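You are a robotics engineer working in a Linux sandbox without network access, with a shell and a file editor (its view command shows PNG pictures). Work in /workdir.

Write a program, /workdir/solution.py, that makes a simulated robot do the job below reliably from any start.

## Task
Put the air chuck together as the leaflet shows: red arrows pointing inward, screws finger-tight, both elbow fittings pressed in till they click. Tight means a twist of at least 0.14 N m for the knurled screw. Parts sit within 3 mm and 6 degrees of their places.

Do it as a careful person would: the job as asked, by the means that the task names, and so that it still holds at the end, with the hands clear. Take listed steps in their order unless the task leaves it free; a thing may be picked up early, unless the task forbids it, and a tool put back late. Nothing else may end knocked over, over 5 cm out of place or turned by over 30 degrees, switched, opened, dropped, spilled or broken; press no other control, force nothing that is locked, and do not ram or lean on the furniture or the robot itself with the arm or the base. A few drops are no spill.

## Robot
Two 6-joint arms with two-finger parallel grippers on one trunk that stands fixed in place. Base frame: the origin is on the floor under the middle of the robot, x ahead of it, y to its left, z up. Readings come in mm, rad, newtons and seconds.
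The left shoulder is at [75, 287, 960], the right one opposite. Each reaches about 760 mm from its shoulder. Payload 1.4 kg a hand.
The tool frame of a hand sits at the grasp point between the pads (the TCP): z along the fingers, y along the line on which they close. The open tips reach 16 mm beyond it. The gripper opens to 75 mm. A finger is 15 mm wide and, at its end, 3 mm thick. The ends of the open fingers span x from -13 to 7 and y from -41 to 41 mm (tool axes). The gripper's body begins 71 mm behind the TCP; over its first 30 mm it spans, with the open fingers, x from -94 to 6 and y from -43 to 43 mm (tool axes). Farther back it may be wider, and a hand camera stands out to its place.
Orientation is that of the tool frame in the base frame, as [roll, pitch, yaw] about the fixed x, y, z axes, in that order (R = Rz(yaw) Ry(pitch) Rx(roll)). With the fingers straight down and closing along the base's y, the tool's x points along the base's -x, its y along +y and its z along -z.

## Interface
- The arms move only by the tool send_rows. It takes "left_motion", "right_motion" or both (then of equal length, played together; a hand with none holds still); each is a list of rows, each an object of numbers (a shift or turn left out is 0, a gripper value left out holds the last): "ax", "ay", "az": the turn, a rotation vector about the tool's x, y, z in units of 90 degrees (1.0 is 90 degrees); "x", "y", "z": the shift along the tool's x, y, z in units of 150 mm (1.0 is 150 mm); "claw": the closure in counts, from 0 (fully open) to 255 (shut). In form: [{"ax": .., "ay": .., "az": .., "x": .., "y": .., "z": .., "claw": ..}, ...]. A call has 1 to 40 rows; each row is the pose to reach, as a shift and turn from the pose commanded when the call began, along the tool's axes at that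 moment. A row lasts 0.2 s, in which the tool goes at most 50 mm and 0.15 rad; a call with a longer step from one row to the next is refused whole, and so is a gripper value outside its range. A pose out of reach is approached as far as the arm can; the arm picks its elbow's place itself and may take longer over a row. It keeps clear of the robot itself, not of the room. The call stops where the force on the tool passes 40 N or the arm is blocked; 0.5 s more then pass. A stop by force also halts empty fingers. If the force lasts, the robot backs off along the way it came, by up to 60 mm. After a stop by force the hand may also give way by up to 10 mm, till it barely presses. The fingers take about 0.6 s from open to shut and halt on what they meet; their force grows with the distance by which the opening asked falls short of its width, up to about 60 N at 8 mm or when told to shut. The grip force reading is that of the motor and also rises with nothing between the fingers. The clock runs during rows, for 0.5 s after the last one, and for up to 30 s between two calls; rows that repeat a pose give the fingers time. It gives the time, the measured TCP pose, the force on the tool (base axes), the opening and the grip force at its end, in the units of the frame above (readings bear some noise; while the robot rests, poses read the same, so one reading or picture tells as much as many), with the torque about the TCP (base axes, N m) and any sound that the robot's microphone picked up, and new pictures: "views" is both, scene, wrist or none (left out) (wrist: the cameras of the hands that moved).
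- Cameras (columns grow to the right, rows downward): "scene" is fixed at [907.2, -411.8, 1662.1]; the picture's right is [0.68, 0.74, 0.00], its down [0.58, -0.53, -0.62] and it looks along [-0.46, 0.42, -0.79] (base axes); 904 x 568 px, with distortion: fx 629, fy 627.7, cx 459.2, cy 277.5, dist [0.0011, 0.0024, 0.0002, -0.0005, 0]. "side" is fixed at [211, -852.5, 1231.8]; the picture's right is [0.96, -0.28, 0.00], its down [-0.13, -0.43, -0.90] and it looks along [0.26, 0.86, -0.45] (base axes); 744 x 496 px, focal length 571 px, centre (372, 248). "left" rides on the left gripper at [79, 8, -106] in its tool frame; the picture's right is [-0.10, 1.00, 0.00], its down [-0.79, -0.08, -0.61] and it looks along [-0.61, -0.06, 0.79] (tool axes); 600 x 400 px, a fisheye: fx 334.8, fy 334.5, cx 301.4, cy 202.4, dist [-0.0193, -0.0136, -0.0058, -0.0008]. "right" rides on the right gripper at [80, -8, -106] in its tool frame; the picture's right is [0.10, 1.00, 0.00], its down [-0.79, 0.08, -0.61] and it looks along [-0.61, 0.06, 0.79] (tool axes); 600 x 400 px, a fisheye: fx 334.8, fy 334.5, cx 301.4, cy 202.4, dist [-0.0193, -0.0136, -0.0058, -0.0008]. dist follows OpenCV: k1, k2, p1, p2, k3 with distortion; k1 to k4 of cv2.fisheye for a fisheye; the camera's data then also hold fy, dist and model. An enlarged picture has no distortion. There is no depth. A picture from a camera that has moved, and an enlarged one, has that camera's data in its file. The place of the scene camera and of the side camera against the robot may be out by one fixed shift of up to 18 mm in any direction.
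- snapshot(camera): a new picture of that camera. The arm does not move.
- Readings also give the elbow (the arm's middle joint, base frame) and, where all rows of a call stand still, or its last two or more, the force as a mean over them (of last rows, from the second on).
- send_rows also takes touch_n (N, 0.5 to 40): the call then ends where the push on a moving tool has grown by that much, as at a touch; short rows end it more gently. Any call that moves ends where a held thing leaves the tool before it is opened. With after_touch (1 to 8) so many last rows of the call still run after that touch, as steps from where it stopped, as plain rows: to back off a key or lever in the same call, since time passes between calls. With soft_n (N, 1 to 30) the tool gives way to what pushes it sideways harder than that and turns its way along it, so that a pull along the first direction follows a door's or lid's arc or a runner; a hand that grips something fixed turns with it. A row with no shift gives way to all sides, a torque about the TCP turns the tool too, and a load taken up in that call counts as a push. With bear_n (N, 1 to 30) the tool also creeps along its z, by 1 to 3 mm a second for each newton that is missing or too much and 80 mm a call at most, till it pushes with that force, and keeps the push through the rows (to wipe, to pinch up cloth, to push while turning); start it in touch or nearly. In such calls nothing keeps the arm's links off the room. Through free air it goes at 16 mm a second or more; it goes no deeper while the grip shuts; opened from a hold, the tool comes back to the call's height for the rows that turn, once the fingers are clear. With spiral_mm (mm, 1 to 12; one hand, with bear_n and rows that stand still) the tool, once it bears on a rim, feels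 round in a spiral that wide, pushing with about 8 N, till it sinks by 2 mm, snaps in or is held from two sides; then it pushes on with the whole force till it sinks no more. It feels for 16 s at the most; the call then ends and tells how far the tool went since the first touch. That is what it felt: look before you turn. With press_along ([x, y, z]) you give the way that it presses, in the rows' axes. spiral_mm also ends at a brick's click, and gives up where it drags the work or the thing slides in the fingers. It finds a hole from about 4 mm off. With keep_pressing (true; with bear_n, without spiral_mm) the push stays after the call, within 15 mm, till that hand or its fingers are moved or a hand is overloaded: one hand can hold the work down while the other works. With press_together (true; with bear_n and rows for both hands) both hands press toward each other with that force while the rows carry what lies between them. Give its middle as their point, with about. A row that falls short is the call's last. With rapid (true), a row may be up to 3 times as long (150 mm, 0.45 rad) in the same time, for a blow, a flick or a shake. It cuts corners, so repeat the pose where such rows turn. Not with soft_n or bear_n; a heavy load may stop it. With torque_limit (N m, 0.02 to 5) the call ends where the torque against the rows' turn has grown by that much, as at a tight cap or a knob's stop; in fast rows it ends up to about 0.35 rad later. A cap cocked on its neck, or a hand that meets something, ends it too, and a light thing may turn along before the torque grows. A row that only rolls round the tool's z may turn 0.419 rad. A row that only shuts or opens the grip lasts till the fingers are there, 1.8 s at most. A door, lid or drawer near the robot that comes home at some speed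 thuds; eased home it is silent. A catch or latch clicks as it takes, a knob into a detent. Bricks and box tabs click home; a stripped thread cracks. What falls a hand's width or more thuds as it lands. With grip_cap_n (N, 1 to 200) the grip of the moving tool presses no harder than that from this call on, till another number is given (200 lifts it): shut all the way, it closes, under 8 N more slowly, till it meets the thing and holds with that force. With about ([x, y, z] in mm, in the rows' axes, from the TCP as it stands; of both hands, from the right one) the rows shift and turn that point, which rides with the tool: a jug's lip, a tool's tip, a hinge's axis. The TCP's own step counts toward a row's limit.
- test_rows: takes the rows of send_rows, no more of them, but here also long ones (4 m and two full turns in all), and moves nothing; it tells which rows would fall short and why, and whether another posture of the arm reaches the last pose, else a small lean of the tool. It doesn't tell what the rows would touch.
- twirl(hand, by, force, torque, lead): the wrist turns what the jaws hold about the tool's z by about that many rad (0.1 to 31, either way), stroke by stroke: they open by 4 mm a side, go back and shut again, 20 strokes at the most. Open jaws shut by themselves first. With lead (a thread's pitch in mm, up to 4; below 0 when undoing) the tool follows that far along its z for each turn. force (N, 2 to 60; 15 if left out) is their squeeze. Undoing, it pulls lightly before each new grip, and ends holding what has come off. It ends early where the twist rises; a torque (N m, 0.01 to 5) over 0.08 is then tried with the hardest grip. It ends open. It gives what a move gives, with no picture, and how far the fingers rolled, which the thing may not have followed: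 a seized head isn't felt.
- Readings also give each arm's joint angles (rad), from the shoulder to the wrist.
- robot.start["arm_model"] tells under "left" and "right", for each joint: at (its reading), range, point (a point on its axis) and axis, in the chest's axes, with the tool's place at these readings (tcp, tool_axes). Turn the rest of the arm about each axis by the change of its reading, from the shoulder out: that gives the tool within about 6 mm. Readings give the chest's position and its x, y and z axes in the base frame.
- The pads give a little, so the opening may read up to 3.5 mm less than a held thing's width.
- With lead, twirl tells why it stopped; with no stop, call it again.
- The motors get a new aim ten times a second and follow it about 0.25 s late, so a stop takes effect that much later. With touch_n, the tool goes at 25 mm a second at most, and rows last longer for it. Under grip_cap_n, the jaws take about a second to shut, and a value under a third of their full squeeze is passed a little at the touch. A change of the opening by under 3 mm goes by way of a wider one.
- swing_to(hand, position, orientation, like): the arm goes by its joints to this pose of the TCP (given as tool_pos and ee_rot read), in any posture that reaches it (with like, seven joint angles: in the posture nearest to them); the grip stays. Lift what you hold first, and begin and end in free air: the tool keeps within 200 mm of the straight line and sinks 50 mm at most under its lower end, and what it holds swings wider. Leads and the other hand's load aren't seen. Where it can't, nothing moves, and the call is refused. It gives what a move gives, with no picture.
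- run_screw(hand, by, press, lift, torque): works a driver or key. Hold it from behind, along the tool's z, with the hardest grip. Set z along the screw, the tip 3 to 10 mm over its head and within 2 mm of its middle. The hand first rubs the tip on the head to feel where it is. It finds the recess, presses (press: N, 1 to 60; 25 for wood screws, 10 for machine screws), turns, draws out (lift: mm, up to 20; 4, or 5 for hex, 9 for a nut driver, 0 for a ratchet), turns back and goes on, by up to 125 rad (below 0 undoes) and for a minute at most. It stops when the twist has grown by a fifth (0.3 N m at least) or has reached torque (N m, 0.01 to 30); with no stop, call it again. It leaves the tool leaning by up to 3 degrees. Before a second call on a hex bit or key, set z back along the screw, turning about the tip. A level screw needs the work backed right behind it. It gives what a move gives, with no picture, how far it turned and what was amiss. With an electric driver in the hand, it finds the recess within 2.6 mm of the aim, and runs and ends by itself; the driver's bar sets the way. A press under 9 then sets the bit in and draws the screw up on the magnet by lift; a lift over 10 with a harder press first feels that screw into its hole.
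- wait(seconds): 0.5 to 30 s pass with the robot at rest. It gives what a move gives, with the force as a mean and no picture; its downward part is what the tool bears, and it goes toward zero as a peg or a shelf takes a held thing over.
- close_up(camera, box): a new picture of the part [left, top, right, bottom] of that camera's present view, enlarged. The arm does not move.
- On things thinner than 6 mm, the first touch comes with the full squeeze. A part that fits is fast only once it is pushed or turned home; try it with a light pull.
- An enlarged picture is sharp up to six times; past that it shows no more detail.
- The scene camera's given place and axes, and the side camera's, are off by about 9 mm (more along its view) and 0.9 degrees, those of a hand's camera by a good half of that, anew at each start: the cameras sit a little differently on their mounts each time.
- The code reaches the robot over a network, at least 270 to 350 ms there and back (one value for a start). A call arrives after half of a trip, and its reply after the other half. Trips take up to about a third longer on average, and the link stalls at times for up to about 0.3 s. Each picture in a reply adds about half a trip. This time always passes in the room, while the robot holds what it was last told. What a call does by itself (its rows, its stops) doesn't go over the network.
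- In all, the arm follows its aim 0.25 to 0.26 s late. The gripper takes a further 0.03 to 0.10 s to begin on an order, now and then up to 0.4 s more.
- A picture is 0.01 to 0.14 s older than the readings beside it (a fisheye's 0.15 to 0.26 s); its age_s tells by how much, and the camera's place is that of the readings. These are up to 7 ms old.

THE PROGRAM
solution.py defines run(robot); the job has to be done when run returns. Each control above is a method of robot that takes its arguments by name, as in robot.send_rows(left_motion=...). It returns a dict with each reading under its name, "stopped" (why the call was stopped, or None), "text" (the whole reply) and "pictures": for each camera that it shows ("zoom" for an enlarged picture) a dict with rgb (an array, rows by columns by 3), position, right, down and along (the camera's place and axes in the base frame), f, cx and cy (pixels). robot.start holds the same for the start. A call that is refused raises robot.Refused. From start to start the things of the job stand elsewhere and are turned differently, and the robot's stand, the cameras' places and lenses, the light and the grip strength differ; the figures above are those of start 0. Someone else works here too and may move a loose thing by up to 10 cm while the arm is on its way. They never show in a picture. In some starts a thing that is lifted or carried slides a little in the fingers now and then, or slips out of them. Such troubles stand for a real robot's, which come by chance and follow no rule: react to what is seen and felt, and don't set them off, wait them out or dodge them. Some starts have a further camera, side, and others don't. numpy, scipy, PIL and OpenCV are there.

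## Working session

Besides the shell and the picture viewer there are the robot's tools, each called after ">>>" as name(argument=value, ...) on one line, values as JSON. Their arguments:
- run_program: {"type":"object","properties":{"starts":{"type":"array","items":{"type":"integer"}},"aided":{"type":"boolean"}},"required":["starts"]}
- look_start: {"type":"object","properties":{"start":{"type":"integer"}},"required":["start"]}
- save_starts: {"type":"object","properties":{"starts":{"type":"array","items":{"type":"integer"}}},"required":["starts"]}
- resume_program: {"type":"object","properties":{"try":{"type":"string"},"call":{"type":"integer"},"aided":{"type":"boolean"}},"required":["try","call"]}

Start 0 reads:
t: 0.0
left_tool_pos: [255.1, 95.4, 1013.3]
left_ee_rot: [-3.124, 0.004, 3.138]
left_force: [-0.5, 0.7, 0.9]
left_torque: [-0.01, 0.02, 0.04]
left_grip_width: 75.0
left_finger_force: 0.0
left_joint angles: [0.702, 0.157, 0.0, 1.522, 1.449, 1.56, 0.698]
left_elbow: [107.6, 261.7, 1222.0]
right_tool_pos: [302.7, -152.4, 1019.4]
right_ee_rot: [3.133, 0.032, -3.14]
right_force: [-0.1, -0.4, -0.4]
right_torque: [0.02, 0.0, 0.03]
right_grip_width: 75.0
right_finger_force: 0.1
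right_joint angles: [0.478, 0.175, 0.0, 1.473, 1.461, 1.578, 0.476]
right_elbow: [118.1, -269.1, 1222.1]
chest position: [0.0, -0.1, 960.1]
chest axes: [[1.0, -0.0004, 0.0], [0.0004, 1.0, 0.0], [0.0, 0.0, 1.0]]
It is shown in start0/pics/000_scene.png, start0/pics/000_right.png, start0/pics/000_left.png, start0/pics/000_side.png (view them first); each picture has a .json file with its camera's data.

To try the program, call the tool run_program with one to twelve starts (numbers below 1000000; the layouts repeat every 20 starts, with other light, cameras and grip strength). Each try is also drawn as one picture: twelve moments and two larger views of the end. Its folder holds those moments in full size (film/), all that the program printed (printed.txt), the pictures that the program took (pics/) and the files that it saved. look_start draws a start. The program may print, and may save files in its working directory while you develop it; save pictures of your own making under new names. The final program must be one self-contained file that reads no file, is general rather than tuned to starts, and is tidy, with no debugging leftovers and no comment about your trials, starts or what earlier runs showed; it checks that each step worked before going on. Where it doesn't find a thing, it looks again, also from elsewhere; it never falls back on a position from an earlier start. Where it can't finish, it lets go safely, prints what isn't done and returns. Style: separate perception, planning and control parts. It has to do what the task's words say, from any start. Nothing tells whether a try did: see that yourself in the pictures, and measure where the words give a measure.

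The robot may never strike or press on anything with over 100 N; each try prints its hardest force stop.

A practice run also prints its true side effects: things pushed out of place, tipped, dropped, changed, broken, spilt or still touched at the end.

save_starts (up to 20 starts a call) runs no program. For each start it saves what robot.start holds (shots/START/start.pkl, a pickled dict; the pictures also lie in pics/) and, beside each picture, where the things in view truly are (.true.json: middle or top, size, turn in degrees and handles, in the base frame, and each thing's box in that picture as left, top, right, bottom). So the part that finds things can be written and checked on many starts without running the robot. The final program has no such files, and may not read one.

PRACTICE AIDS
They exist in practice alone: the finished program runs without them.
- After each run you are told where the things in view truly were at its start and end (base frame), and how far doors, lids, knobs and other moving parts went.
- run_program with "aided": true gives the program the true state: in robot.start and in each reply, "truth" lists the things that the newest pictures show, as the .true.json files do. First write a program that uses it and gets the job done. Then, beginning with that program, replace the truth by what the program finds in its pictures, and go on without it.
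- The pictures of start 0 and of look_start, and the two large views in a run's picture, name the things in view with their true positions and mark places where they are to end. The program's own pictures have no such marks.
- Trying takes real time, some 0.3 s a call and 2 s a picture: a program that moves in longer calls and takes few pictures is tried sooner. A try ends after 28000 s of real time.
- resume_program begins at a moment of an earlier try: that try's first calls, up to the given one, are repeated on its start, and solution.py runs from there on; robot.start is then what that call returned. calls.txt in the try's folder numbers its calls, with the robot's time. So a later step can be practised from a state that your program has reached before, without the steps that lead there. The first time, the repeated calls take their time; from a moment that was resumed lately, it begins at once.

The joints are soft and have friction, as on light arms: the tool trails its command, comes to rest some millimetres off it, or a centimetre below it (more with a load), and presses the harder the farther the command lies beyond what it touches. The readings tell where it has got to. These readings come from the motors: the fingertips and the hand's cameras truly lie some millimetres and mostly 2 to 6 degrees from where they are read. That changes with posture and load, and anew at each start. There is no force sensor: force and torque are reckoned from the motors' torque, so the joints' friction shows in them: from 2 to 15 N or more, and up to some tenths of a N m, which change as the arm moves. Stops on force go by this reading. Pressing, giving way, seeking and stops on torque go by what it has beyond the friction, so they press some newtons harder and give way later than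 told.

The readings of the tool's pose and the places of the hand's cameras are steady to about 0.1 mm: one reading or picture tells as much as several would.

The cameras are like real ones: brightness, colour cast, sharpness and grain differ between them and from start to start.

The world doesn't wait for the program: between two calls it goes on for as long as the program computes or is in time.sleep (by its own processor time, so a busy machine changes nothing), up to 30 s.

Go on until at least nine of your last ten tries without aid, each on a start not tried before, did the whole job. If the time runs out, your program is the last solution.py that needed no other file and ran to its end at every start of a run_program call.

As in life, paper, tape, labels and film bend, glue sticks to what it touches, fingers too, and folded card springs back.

```bash
cd /workdir; ls -laR . | head -50; for f in start0/pics/*.json; do echo $f; cat $f; echo; done; nproc; free -g; python3 -V
```

```text
.:
total 16
drwxr-xr-x  4 agent agent 4096 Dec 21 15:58 .
drwxr-xr-x 22 root  root  4096 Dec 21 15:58 ..
drwxr-xr-x  2 agent agent 4096 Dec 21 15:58 pics
drwxr-xr-x  3 agent agent 4096 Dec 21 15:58 start0

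./pics:
total 8
drwxr-xr-x 2 agent agent 4096 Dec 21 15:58 .
drwxr-xr-x 4 agent agent 4096 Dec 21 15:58 ..

./start0:
total 12
drwxr-xr-x 3 agent agent 4096 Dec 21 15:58 .
drwxr-xr-x 4 agent agent 4096 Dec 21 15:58 ..
drwxr-xr-x 2 agent agent 4096 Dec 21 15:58 pics

./start0/pics:
total 1756
drwxr-xr-x 2 agent agent   4096 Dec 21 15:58 .
drwxr-xr-x 3 agent agent   4096 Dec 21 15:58 ..
-rw-r--r-- 1 agent agent    276 Jan  1  1970 000_left.json
-rw-r--r-- 1 agent agent 299913 Jan  1  1970 000_left.png
-rw-r--r-- 1 agent agent    275 Jan  1  1970 000_right.json
-rw-r--r-- 1 agent agent 303916 Jan  1  1970 000_right.png
-rw-r--r-- 1 agent agent    272 Jan  1  1970 000_scene.json
-rw-r--r-- 1 agent agent 644063 Jan  1  1970 000_scene.png
-rw-r--r-- 1 agent agent    196 Jan  1  1970 000_side.json
-rw-r--r-- 1 agent agent 515233 Jan  1  1970 000_side.png
start0/pics/000_left.json
{"position": [176.7, 106.6, 1118.1], "right": [0.1018, 0.9947, -0.0167], "down": [0.7839, -0.0699, 0.617], "along": [0.6125, -0.0759, -0.7868], "f": 334.8, "cx": 301.4, "cy": 202.4, "fy": 334.5, "dist": [-0.0193, -0.0136, -0.0058, -0.0008], "model": "fisheye", "age_s": 0.172}
start0/pics/000_right.json
{"position": [219.5, -161.2, 1123.9], "right": [-0.0985, 0.9951, 0.0061], "down": [0.7664, 0.072, 0.6383], "along": [0.6348, 0.0676, -0.7698], "f": 334.8, "cx": 301.4, "cy": 202.4, "fy": 334.5, "dist": [-0.0193, -0.0136, -0.0058, -0.0008], "model": "fisheye", "age_s": 0.226}
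start0/pics/000_scene.json
{"position": [907.2, -411.8, 1662.1], "right": [0.675, 0.7378, 0.0], "down": [0.5797, -0.5304, -0.6186], "along": [-0.4564, 0.4176, -0.7857], "f": 629.0, "cx": 459.2, "cy": 277.5, "fy": 627.7, "dist": [0.0011, 0.0024, 0.0002, -0.0005, 0], "model": "radial", "age_s": 0.13}
start0/pics/000_side.json
{"position": [211.0, -852.5, 1231.8], "right": [0.9586, -0.2848, 0.0], "down": [-0.1269, -0.4272, -0.8952], "along": [0.255, 0.8581, -0.4456], "f": 571.0, "cx": 372.0, "cy": 248.0, "age_s": 0.108}
2
               total        used        free      shared  buff/cache   available
Mem:               3           0           3           0           0           3
Swap:              0           0           0
Python 3.13.15
```

View /workdir/start0/pics/000_scene.png

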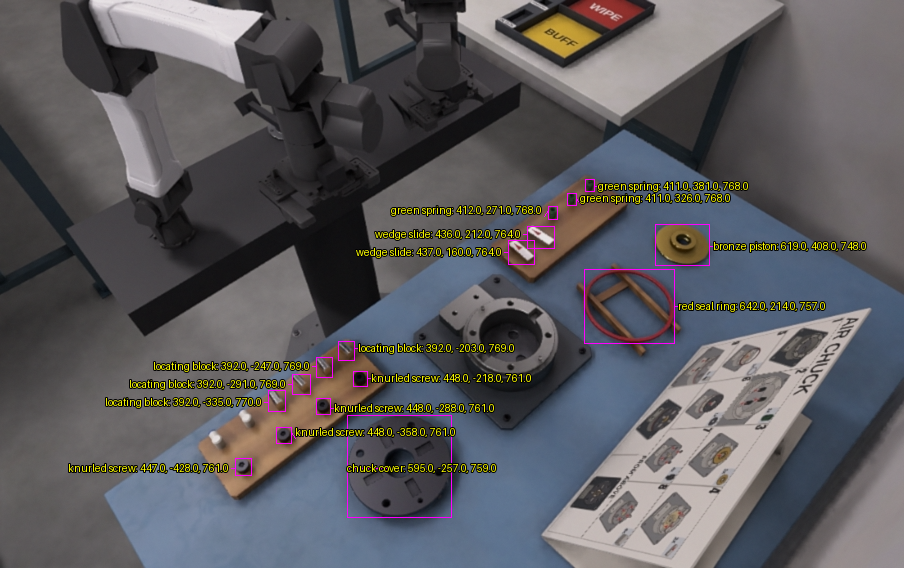

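View /workdir/start0/pics/000_right.png

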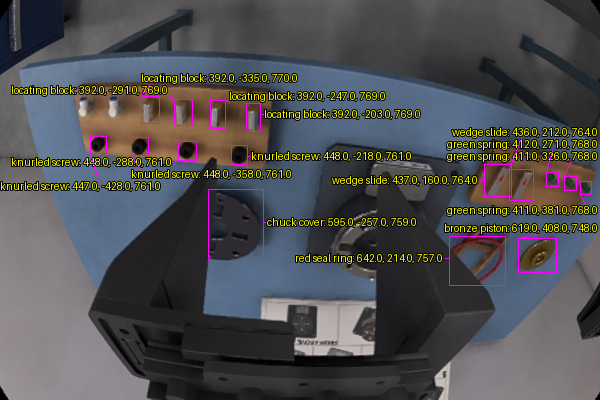

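View /workdir/start0/pics/000_left.png

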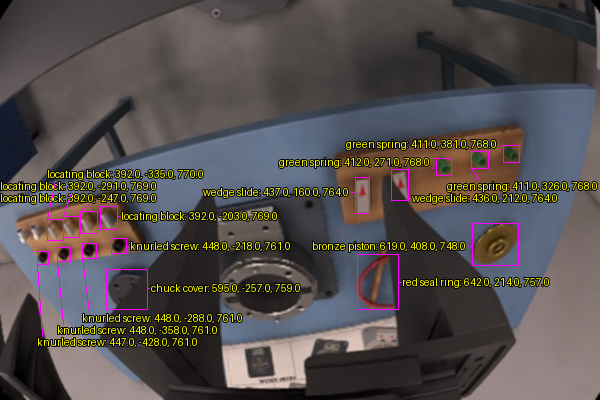

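View /workdir/start0/pics/000_side.png

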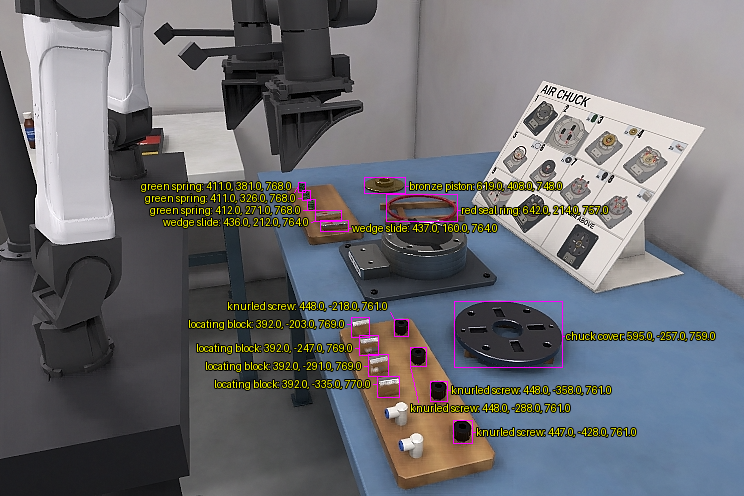

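>>> save_starts(starts=[0,1,2,3,4,5,6,7,8,9,10,11,12,13,14,15,16,17,18,19])

```text
shots/0: start.pkl, pics/000_scene.true.json, pics/000_right.true.json, pics/000_left.true.json, pics/000_side.true.json
shots/1: start.pkl, pics/000_scene.true.json, pics/000_right.true.json, pics/000_left.true.json, pics/000_side.true.json
shots/2: start.pkl, pics/000_scene.true.json, pics/000_right.true.json, pics/000_left.true.json, pics/000_side.true.json
shots/3: start.pkl, pics/000_scene.true.json, pics/000_right.true.json, pics/000_left.true.json, pics/000_side.true.json
shots/4: start.pkl, pics/000_scene.true.json, pics/000_right.true.json, pics/000_left.true.json, pics/000_side.true.json
shots/5: start.pkl, pics/000_scene.true.json, pics/000_right.true.json, pics/000_left.true.json, pics/000_side.true.json
shots/6: start.pkl, pics/000_scene.true.json, pics/000_right.true.json, pics/000_left.true.json, pics/000_side.true.json
shots/7: start.pkl, pics/000_scene.true.json, pics/000_right.true.json, pics/000_left.true.json, pics/000_side.true.json
shots/8: start.pkl, pics/000_scene.true.json, pics/000_right.true.json, pics/000_left.true.json, pics/000_side.true.json
shots/9: start.pkl, pics/000_scene.true.json, pics/000_right.true.json, pics/000_left.true.json, pics/000_side.true.json
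shots/10: start.pkl, pics/000_scene.true.json, pics/000_right.true.json, pics/000_left.true.json, pics/000_side.true.json
shots/11: start.pkl, pics/000_scene.true.json, pics/000_right.true.json, pics/000_left.true.json, pics/000_side.true.json
shots/12: start.pkl, pics/000_scene.true.json, pics/000_right.true.json, pics/000_left.true.json, pics/000_side.true.json
shots/13: start.pkl, pics/000_scene.true.json, pics/000_right.true.json, pics/000_left.true.json, pics/000_side.true.json
shots/14: start.pkl, pics/000_scene.true.json, pics/000_right.true.json, pics/000_left.true.json, pics/000_side.true.json
shots/15: start.pkl, pics/000_scene.true.json, pics/000_right.true.json, pics/000_left.true.json, pics/000_side.true.json
shots/16: start.pkl, pics/000_scene.true.json, pics/000_right.true.json, pics/000_left.true.json, pics/000_side.true.json
shots/17: start.pkl, pics/000_scene.true.json, pics/000_right.true.json, pics/000_left.true.json, pics/000_side.true.json
shots/18: start.pkl, pics/000_scene.true.json, pics/000_right.true.json, pics/000_left.true.json, pics/000_side.true.json
shots/19: start.pkl, pics/000_scene.true.json, pics/000_right.true.json, pics/000_left.true.json, pics/000_side.true.json
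```

```bash
cd /workdir; cat > solution.py <<'EOF'
import numpy as np
from PIL import Image
def run(robot):
    s = robot.start
    for k,v in s.items():
        if k!='pictures': print(k, v)
    print(dir(robot))
    for cam, box in [('side',[490,70,710,300]),('side',[520,90,644,173]),('side',[590,110,714,193]),('side',[490,135,614,218]),('side',[560,160,684,243]),('side',[520,205,644,288]),
                     ('scene',[400,260,610,440]),('scene',[440,280,590,375]),('side',[335,205,500,315]),('side',[330,300,500,490]),('scene',[330,405,480,525]),('side',[445,285,575,375]),('scene',[570,210,720,360]),('side',[290,165,414,248]),('side',[350,160,474,243])]:
        r = robot.close_up(camera=cam, box=box)
        print(r['text'])
        print({k:v for k,v in r['pictures']['zoom'].items() if k!='rgb'}, r['pictures']['zoom']['rgb'].shape)
EOF
```

```text
(no output)
```

>>> run_program(starts=[0], aided=true)

```text
start 0: the program ran to its end; ended at 7 s after 15 calls; force stops 0; side effects: none; picture: runs/002_start0/film.png
truly, at the start (base frame, mm): green spring middle [411.0, 381.0, 768.0], turned -90.0 degrees; green spring middle [411.0, 326.0, 768.0], turned -90.0 degrees; green spring middle [412.0, 271.0, 768.0], turned -90.0 degrees; bronze piston middle [619.0, 408.0, 748.0], turned -96.0 degrees; wedge slide middle [436.0, 212.0, 764.0], turned 4.0 degrees; wedge slide middle [437.0, 160.0, 764.0], turned -4.0 degrees; red seal ring middle [642.0, 214.0, 757.0], turned -100.0 degrees; chuck cover middle [595.0, -257.0, 759.0], turned -101.0 degrees; locating block middle [392.0, -203.0, 769.0], turned 3.0 degrees; locating block middle [392.0, -247.0, 769.0], turned -3.0 degrees; locating block middle [392.0, -291.0, 769.0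], turned 3.0 degrees; locating block middle [392.0, -335.0, 770.0], turned -3.0 degrees; knurled screw middle [448.0, -218.0, 761.0], turned -90.0 degrees; knurled screw middle [448.0, -288.0, 761.0], turned -90.0 degrees; knurled screw middle [448.0, -358.0, 761.0], turned -90.0 degrees; knurled screw middle [447.0, -428.0, 761.0], turned -90.0 degrees
truly, at the end (base frame, mm): green spring middle [411.0, 381.0, 768.0], turned -90.0 degrees; green spring middle [411.0, 326.0, 768.0], turned -90.0 degrees; green spring middle [412.0, 271.0, 768.0], turned -90.0 degrees; bronze piston middle [619.0, 408.0, 748.0], turned -96.0 degrees; wedge slide middle [436.0, 212.0, 764.0], turned 4.0 degrees; wedge slide middle [437.0, 160.0, 764.0], turned -4.0 degrees; red seal ring middle [642.0, 214.0, 757.0], turned -100.0 degrees; chuck cover middle [595.0, -257.0, 759.0], turned -101.0 degrees; locating block middle [392.0, -203.0, 769.0], turned 3.0 degrees; locating block middle [392.0, -247.0, 769.0], turned -3.0 degrees; locating block middle [392.0, -291.0, 769.0], turned 3.0 degrees; locating block middle [392.0, -335.0, 770.0], turned -3.0 degrees; knurled screw middle [448.0, -218.0, 761.0], turned -90.0 degrees; knurled screw middle [448.0, -288.0, 761.0], turned -90.0 degrees; knurled screw middle [448.0, -358.0, 761.0], turned -90.0 degrees; knurled screw middle [447.0, -428.0, 761.0], turned -90.0 degrees
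y([ 0.5797, -0.5304, -0.6186]), 'along': array([-0.4564,  0.4176, -0.7857]), 'f': 1990.6, 'cx': 306.9, 'cy': 55.4, 'age_s': 0.11} (571, 904, 3)
6.00 times; it has an f, cx and cy of its own
{'position': array([ 907.2, -411.8, 1662.1]), 'right': array([0.675 , 0.7378, 0.    ]), 'down': array([ 0.5797, -0.5304, -0.6186]), 'along': array([-0.4564,  0.4176, -0.7857]), 'f': 3772.3, 'cx': 117.0, 'cy': -15.3, 'age_s': 0.137} (571, 904, 3)
4.51 times; it has an f, cx and cy of its own
{'position': array([ 211. , -852.5, 1231.8]), 'right': array([ 0.9586, -0.2848,  0.    ]), 'down': array([-0.1269, -0.4272, -0.8952]), 'along': array([ 0.255 ,  0.8581, -0.4456]), 'f': 2574.7, 'cx': 166.8, 'cy': 193.9, 'age_s': 0.119} (496, 744, 3)
2.61 times; it has an f, cx and cy of its own
{'position': array([ 211. , -852.5, 1231.8]), 'right': array([ 0.9586, -0.2848,  0.    ]), 'down': array([-0.1269, -0.4272, -0.8952]), 'along': array([ 0.255 ,  0.8581, -0.4456]), 'f': 1490.6, 'cx': 259.7, 'cy': -135.7, 'age_s': 0.136} (496, 744, 3)
4.75 times; it has an f, cx and cy of its own
{'position': array([ 907.2, -411.8, 1662.1]), 'right': array([0.675 , 0.7378, 0.    ]), 'down': array([ 0.5797, -0.5304, -0.6186]), 'along': array([-0.4564,  0.4176, -0.7857]), 'f': 2985.9, 'cx': 708.8, 'cy': -606.5, 'age_s': 0.129} (571, 904, 3)
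5.51 times; it has an f, cx and cy of its own
{'position': array([ 211. , -852.5, 1231.8]), 'right': array([ 0.9586, -0.2848,  0.    ]), 'down': array([-0.1269, -0.4272, -0.8952]), 'along': array([ 0.255 ,  0.8581, -0.4456]), 'f': 3146.8, 'cx': -388.5, 'cy': -203.9, 'age_s': 0.117} (496, 744, 3)
3.79 times; it has an f, cx and cy of its own
{'position': array([ 907.2, -411.8, 1662.1]), 'right': array([0.675 , 0.7378, 0.    ]), 'down': array([ 0.5797, -0.5304, -0.6186]), 'along': array([-0.4564,  0.4176, -0.7857]), 'f': 2386.1, 'cx': -253.0, 'cy': 256.8, 'age_s': 0.123} (571, 904, 3)
5.98 times; it has an f, cx and cy of its own
{'position': array([ 211. , -852.5, 1231.8]), 'right': array([ 0.9586, -0.2848,  0.    ]), 'down': array([-0.1269, -0.4272, -0.8952]), 'along': array([ 0.255 ,  0.8581, -0.4456]), 'f': 3412.2, 'cx': 491.5, 'cy': 496.0, 'age_s': 0.128} (496, 744, 3)
5.98 times; it has an f, cx and cy of its own
{'position': array([ 211. , -852.5, 1231.8]), 'right': array([ 0.9586, -0.2848,  0.    ]), 'down': array([-0.1269, -0.4272, -0.8952]), 'along': array([ 0.255 ,  0.8581, -0.4456]), 'f': 3412.2, 'cx': 133.0, 'cy': 525.9, 'age_s': 0.132} (496, 744, 3)
```

```bash
cd /workdir; ls -R runs | head -80; head -c 6000 runs/002_start0/printed.txt; cat runs/002_start0/calls.txt; cat shots/0/pics/000_scene.true.json
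```

```text
runs:
002_start0

runs/002_start0:
calls.txt
film
film.png
pics
printed.txt
solution.py

runs/002_start0/film:
00_0s.png
01_0s.png
02_0s.png
03_6s.png
04_6s.png
05_6s.png
06_6s.png
07_6s.png
08_6s.png
09_7s.png
10_7s.png
11_7s.png

runs/002_start0/pics:
000_left.json
000_left.png
000_right.json
000_right.png
000_scene.json
000_scene.png
000_side.json
000_side.png
001_zoom.json
001_zoom.png
002_zoom.json
002_zoom.png
003_zoom.json
003_zoom.png
004_zoom.json
004_zoom.png
005_zoom.json
005_zoom.png
006_zoom.json
006_zoom.png
007_zoom.json
007_zoom.png
008_zoom.json
008_zoom.png
009_zoom.json
009_zoom.png
010_zoom.json
010_zoom.png
011_zoom.json
011_zoom.png
012_zoom.json
012_zoom.png
014_zoom.json
014_zoom.png
015_zoom.json
015_zoom.png
016_zoom.json
016_zoom.png
stopped None
text t: 0.0
left_tool_pos: [255.1, 95.4, 1013.3]
left_ee_rot: [-3.124, 0.004, 3.138]
left_force: [-0.5, 0.7, 0.9]
left_torque: [-0.01, 0.02, 0.04]
left_grip_width: 75.0
left_finger_force: 0.0
left_joint angles: [0.702, 0.157, 0.0, 1.522, 1.449, 1.56, 0.698]
left_elbow: [107.6, 261.7, 1222.0]
right_tool_pos: [302.7, -152.4, 1019.4]
right_ee_rot: [3.133, 0.032, -3.14]
right_force: [-0.1, -0.4, -0.4]
right_torque: [0.02, 0.0, 0.03]
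right_grip_width: 75.0
right_finger_force: 0.1
right_joint angles: [0.478, 0.175, 0.0, 1.473, 1.461, 1.578, 0.476]
right_elbow: [118.1, -269.1, 1222.1]
chest position: [0.0, -0.1, 960.1]
chest axes: [[1.0, -0.0004, 0.0], [0.0004, 1.0, 0.0], [0.0, 0.0, 1.0]]
t 0.0
left_tool_pos [255.1, 95.4, 1013.3]
left_ee_rot [-3.124, 0.004, 3.138]
left_force [-0.5, 0.7, 0.9]
left_torque [-0.01, 0.02, 0.04]
left_grip_width 75.0
left_finger_force 0.0
left_joint angles [0.702, 0.157, 0.0, 1.522, 1.449, 1.56, 0.698]
left_elbow [107.6, 261.7, 1222.0]
right_tool_pos [302.7, -152.4, 1019.4]
right_ee_rot [3.133, 0.032, -3.14]
right_force [-0.1, -0.4, -0.4]
right_torque [0.02, 0.0, 0.03]
right_grip_width 75.0
right_finger_force 0.1
right_joint angles [0.478, 0.175, 0.0, 1.473, 1.461, 1.578, 0.476]
right_elbow [118.1, -269.1, 1222.1]
chest position [0.0, -0.1, 960.1]
chest axes [[1.0, -0.0004, 0.0], [0.0004, 1.0, 0.0], [0.0, 0.0, 1.0]]
truth [{'name': 'green spring', 'centre': [411.0, 381.0, 768.0], 'size': [16.0, 16.0, 20.0], 'yaw': -90.0, 'tilt': 0, 'foot_top_z': [758.0, 778.0]}, {'name': 'green spring', 'centre': [411.0, 326.0, 768.0], 'size': [16.0, 16.0, 20.0], 'yaw': -90.0, 'tilt': 0, 'foot_top_z': [758.0, 778.0]}, {'name': 'green spring', 'centre': [412.0, 271.0, 768.0], 'size': [16.0, 16.0, 20.0], 'yaw': -90.0, 'tilt': 0, 'foot_top_z': [758.0, 778.0]}, {'name': 'bronze piston', 'centre': [619.0, 408.0, 748.0], 'size': [99.0, 99.0, 17.0], 'yaw': -96.0, 'tilt': 0, 'foot_top_z': [740.0, 757.0]}, {'name': 'wedge slide', 'centre': [436.0, 212.0, 764.0], 'size': [52.0, 16.0, 12.0], 'yaw': 4.0, 'tilt': 0, 'foot_top_z': [758.0, 770.0]}, {'name': 'wedge slide', 'centre': [437.0, 160.0, 764.0], 'size': [52.0, 16.0, 12.0], 'yaw': -4.0, 'tilt': 0, 'foot_top_z': [758.0, 770.0]}, {'name': 'red seal ring',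 'centre': [642.0, 214.0, 757.0], 'size': [153.0, 153.0, 6.0], 'yaw': -100.0, 'tilt': 0, 'foot_top_z': [754.0, 760.0]}, {'name': 'chuck cover', 'centre': [595.0, -257.0, 759.0], 'size': [150.0, 150.0, 10.0], 'yaw': -101.0, 'tilt': 0, 'foot_top_z': [754.0, 764.0]}, {'name': 'locating block', 'centre': [392.0, -203.0, 769.0], 'size': [24.0, 12.0, 23.0], 'yaw': 3.0, 'tilt': 0, 'foot_top_z': [758.0, 781.0]}, {'name': 'locating block', 'centre': [392.0, -247.0, 769.0], 'size': [24.0, 12.0, 23.0], 'yaw': -3.0, 'tilt': 0, 'foot_top_z': [758.0, 781.0]}, {'name': 'locating block', 'centre': [392.0, -291.0, 769.0], 'size': [24.0, 12.0, 23.0], 'yaw': 3.0, 'tilt': 0, 'foot_top_z': [758.0, 781.0]}, {'name': 'locating block', 'centre': [392.0, -335.0, 770.0], 'size': [24.0, 12.0, 23.0], 'yaw': -3.0, 'tilt': 0, 'foot_top_z': [758.0, 781.0]}, {'name': 'knurled screw', 'centre': [448.0, -218.0, 761.0], 'size': [20.0, 20.0, 30.0], 'yaw': -90.0, 'tilt': 0, 'foot_top_z': [746.0, 776.0]}, {'name': 'knurled screw', 'centre': [448.0, -288.0, 761.0], 'size': [20.0, 20.0, 30.0], 'yaw': -90.0, 'tilt': 0, 'foot_top_z': [746.0, 776.0]}, {'name': 'knurled screw', 'centre': [448.0, -358.0, 761.0], 'size': [20.0, 20.0, 30.0], 'yaw': -90.0, 'tilt': 0, 'foot_top_z': [746.0, 776.0]}, {'name': 'knurled screw', 'centre': [447.0, -428.0, 761.0], 'size': [20.0, 20.0, 30.0], 'yaw': -90.0, 'tilt': 0, 'foot_top_z': [746.0, 776.0]}]
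arm_model {'left': {'at': [0.70145, 0.15725, 0.0, 1.52228, 1.4481, 1.56015, 0.69761], 'range': [[-2.58309, 3.01942], [-1.53589, 2.05949], [0.0, 0.0], [0.03491, 3.05433], [-1.53589, 1.53589], [0.03491, 3.10669], [-2.05949, 2.05949]], 'point': [[60.0, 300.0, -40.9], [75.3, 287.1, 0.0], [75.3, 287.1, 0.0], [106.8, 260.4, 260.7], [297.8, 99.0, 293.8], [328.8, 72.9, 220.4], [298.8, 97.8, 184.5]], 'axis': [[0.0, 0.0, -1.0], [0.6454, 0.7639, 0.0], [0.0, 0.0, 0.0], [0.6454, 0.7639, 0.0], [0.6454, 0.7639, 0.0], [0.7638, -0.6453, 0.0141], [-0.0039, 0.0172, 0.9998]], 'slides': [False, False, False, False, False, False, False], 'tcp': [255.3, 95.7, 53.4], 'tool_axes': [[-1.0, 0.0039, -0.004], [0.004, 0.9998, -0.0172], [0.0039, -0.0172, -0.9998]]}, 'right': {'at': [0.47857, 0.17471, 0.0, 1.47306, 1.46102, 1.57708, 0.477], 'range': [[-2.58309, 3.01942], [-1.53589, 2.05949], [0.0, 0.0], [0.03491, 3.05433], [-1.53589, 1.53589], [0.03491, 3.10669], [-2.05949, 2.05949]], 'point': [[60.0, -300.0, -40.9], [77.7, -290.8, 0.0], [77.7, -290.8, 0.0], [118.5, -269.6, 260.0], [339.4, -155.0, 301.0], [376.6, -135.7, 228.3], [342.7, -153.6, 191.7]], 'axis': [[0.0, 0.0, 1.0], [-0.4605, 0.8876, 0.0], [0.0, 0.0, 0.0], [-0.4605, 0.8876, 0.0], [-0.4605, 0.8876, 0.0], [-0.8872, -0.4603, -0.0328], [0.032, 0.0095, -0.9994]], 'slides': [False, False, False, False, False, False, False], 'tcp': [302.9, -152.4, 59.4], 'tool_axes': [[-0.9995, -0.0014, -0.032], [-0.0017, 1.0, 0.0094], [0.032, 0.0095, -0.9994]]}}
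['Refused', '__class__', '__delattr__', '__dict__', '__dir__', '__doc__', '__eq__', '__firstlineno__', '__format__', '__ge__', '__getattr__', '__getattribute__', '__getstate__', '__gt__', '__hash__', '__init__', '__init_subclass__', '__le__', '__lt__', '__module__', '__ne__', '__new__', '__reduce__', '__reduce_ex__', '__repr__', '__setattr__', '__sizeof__', '__static_attributes__', '__str__', '__subclasshook__', '__weakref__', '_answer', '_n', 'start']
2.16 times; it has an f, cx and cy of its own
{'position': array([ 211. , -852.5, 1231.8]), 'right': array([ 0.9586, -0.2848,  0.    ]), 'down': array([-0.1269, -0.4272, -0.8952]), 'along': array([ 0.255 ,  0.8581, -0.4456]), 'f': 1231.4, 'cx': -58.2, 'cy': 383.9, 'age_s': 0.118} (496, 744, 3)
5.98 times; it has an f, cx and cy of its own
{'position': array([ 211. , -852.5, 12311 0.2 s close_up
2 0.7 s close_up
3 1.1 s close_up
4 1.6 s close_up
5 2.0 s close_up
6 2.5 s close_up
7 2.9 s close_up
8 3.4 s close_up
9 3.8 s close_up
10 4.3 s close_up
11 4.8 s close_up
12 5.3 s close_up
13 5.7 s close_up
14 6.2 s close_up
15 6.7 s close_up
{"time_s": 0.0, "things": [{"name": "green spring", "centre": [411.0, 381.0, 768.0], "size": [16.0, 16.0, 20.0], "yaw": -90.0, "tilt": 0, "foot_top_z": [758.0, 778.0], "box": [585, 179, 594, 191]}, {"name": "green spring", "centre": [411.0, 326.0, 768.0], "size": [16.0, 16.0, 20.0], "yaw": -90.0, "tilt": 0, "foot_top_z": [758.0, 778.0], "box": [567, 193, 576, 205]}, {"name": "green spring", "centre": [412.0, 271.0, 768.0], "size": [16.0, 16.0, 20.0], "yaw": -90.0, "tilt": 0, "foot_top_z": [758.0, 778.0], "box": [548, 206, 557, 219]}, {"name": "bronze piston", "centre": [619.0, 408.0, 748.0], "size": [99.0, 99.0, 17.0], "yaw": -96.0, "tilt": 0, "foot_top_z": [740.0, 757.0], "box": [655, 224, 709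, 265]}, {"name": "wedge slide", "centre": [436.0, 212.0, 764.0], "size": [52.0, 16.0, 12.0], "yaw": 4.0, "tilt": 0, "foot_top_z": [758.0, 770.0], "box": [527, 226, 554, 248]}, {"name": "wedge slide", "centre": [437.0, 160.0, 764.0], "size": [52.0, 16.0, 12.0], "yaw": -4.0, "tilt": 0, "foot_top_z": [758.0, 770.0], "box": [508, 240, 534, 264]}, {"name": "red seal ring", "centre": [642.0, 214.0, 757.0], "size": [153.0, 153.0, 6.0], "yaw": -100.0, "tilt": 0, "foot_top_z": [754.0, 760.0], "box": [584, 269, 674, 343]}, {"name": "chuck cover", "centre": [595.0, -257.0, 759.0], "size": [150.0, 150.0, 10.0], "yaw": -101.0, "tilt": 0, "foot_top_z": [754.0, 764.0], "box": [347, 415, 451, 517]}, {"name": "locating block", "centre": [392.0, -203.0, 769.0], "size": [24.0, 12.0, 23.0], "yaw": 3.0, "tilt": 0, "foot_top_z": [758.0, 781.0], "box": [338, 341, 354, 360]}, {"name": "locating block", "centre": [392.0, -247.0, 769.0], "size": [24.0, 12.0, 23.0], "yaw": -3.0, "tilt": 0, "foot_top_z": [758.0, 781.0], "box": [316, 357, 332, 377]}, {"name": "locating block", "centre": [392.0, -291.0, 769.0], "size": [24.0, 12.0, 23.0], "yaw": 3.0, "tilt": 0, "foot_top_z": [758.0, 781.0], "box": [292, 374, 310, 394]}, {"name": "locating block", "centre": [392.0, -335.0, 770.0], "size": [24.0, 12.0, 23.0], "yaw": -3.0, "tilt": 0, "foot_top_z": [758.0, 781.0], "box": [268, 390, 285, 411]}, {"name": "knurled screw", "centre": [448.0, -218.0, 761.0], "size": [20.0, 20.0, 30.0], "yaw": -90.0, "tilt": 0, "foot_top_z": [746.0, 776.0], "box": [353, 371, 367, 386]}, {"name": "knurled screw", "centre": [448.0, -288.0, 761.0], "size": [20.0, 20.0, 30.0], "yaw": -90.0, "tilt": 0, "foot_top_z": [746.0, 776.0], "box": [316, 398, 330, 414]}, {"name": "knurled screw", "centre": [448.0, -358.0, 761.0], "size": [20.0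, 20.0, 30.0], "yaw": -90.0, "tilt": 0, "foot_top_z": [746.0, 776.0], "box": [276, 427, 291, 443]}, {"name": "knurled screw", "centre": [447.0, -428.0, 761.0], "size": [20.0, 20.0, 30.0], "yaw": -90.0, "tilt": 0, "foot_top_z": [746.0, 776.0], "box": [235, 458, 251, 475]}]}
```

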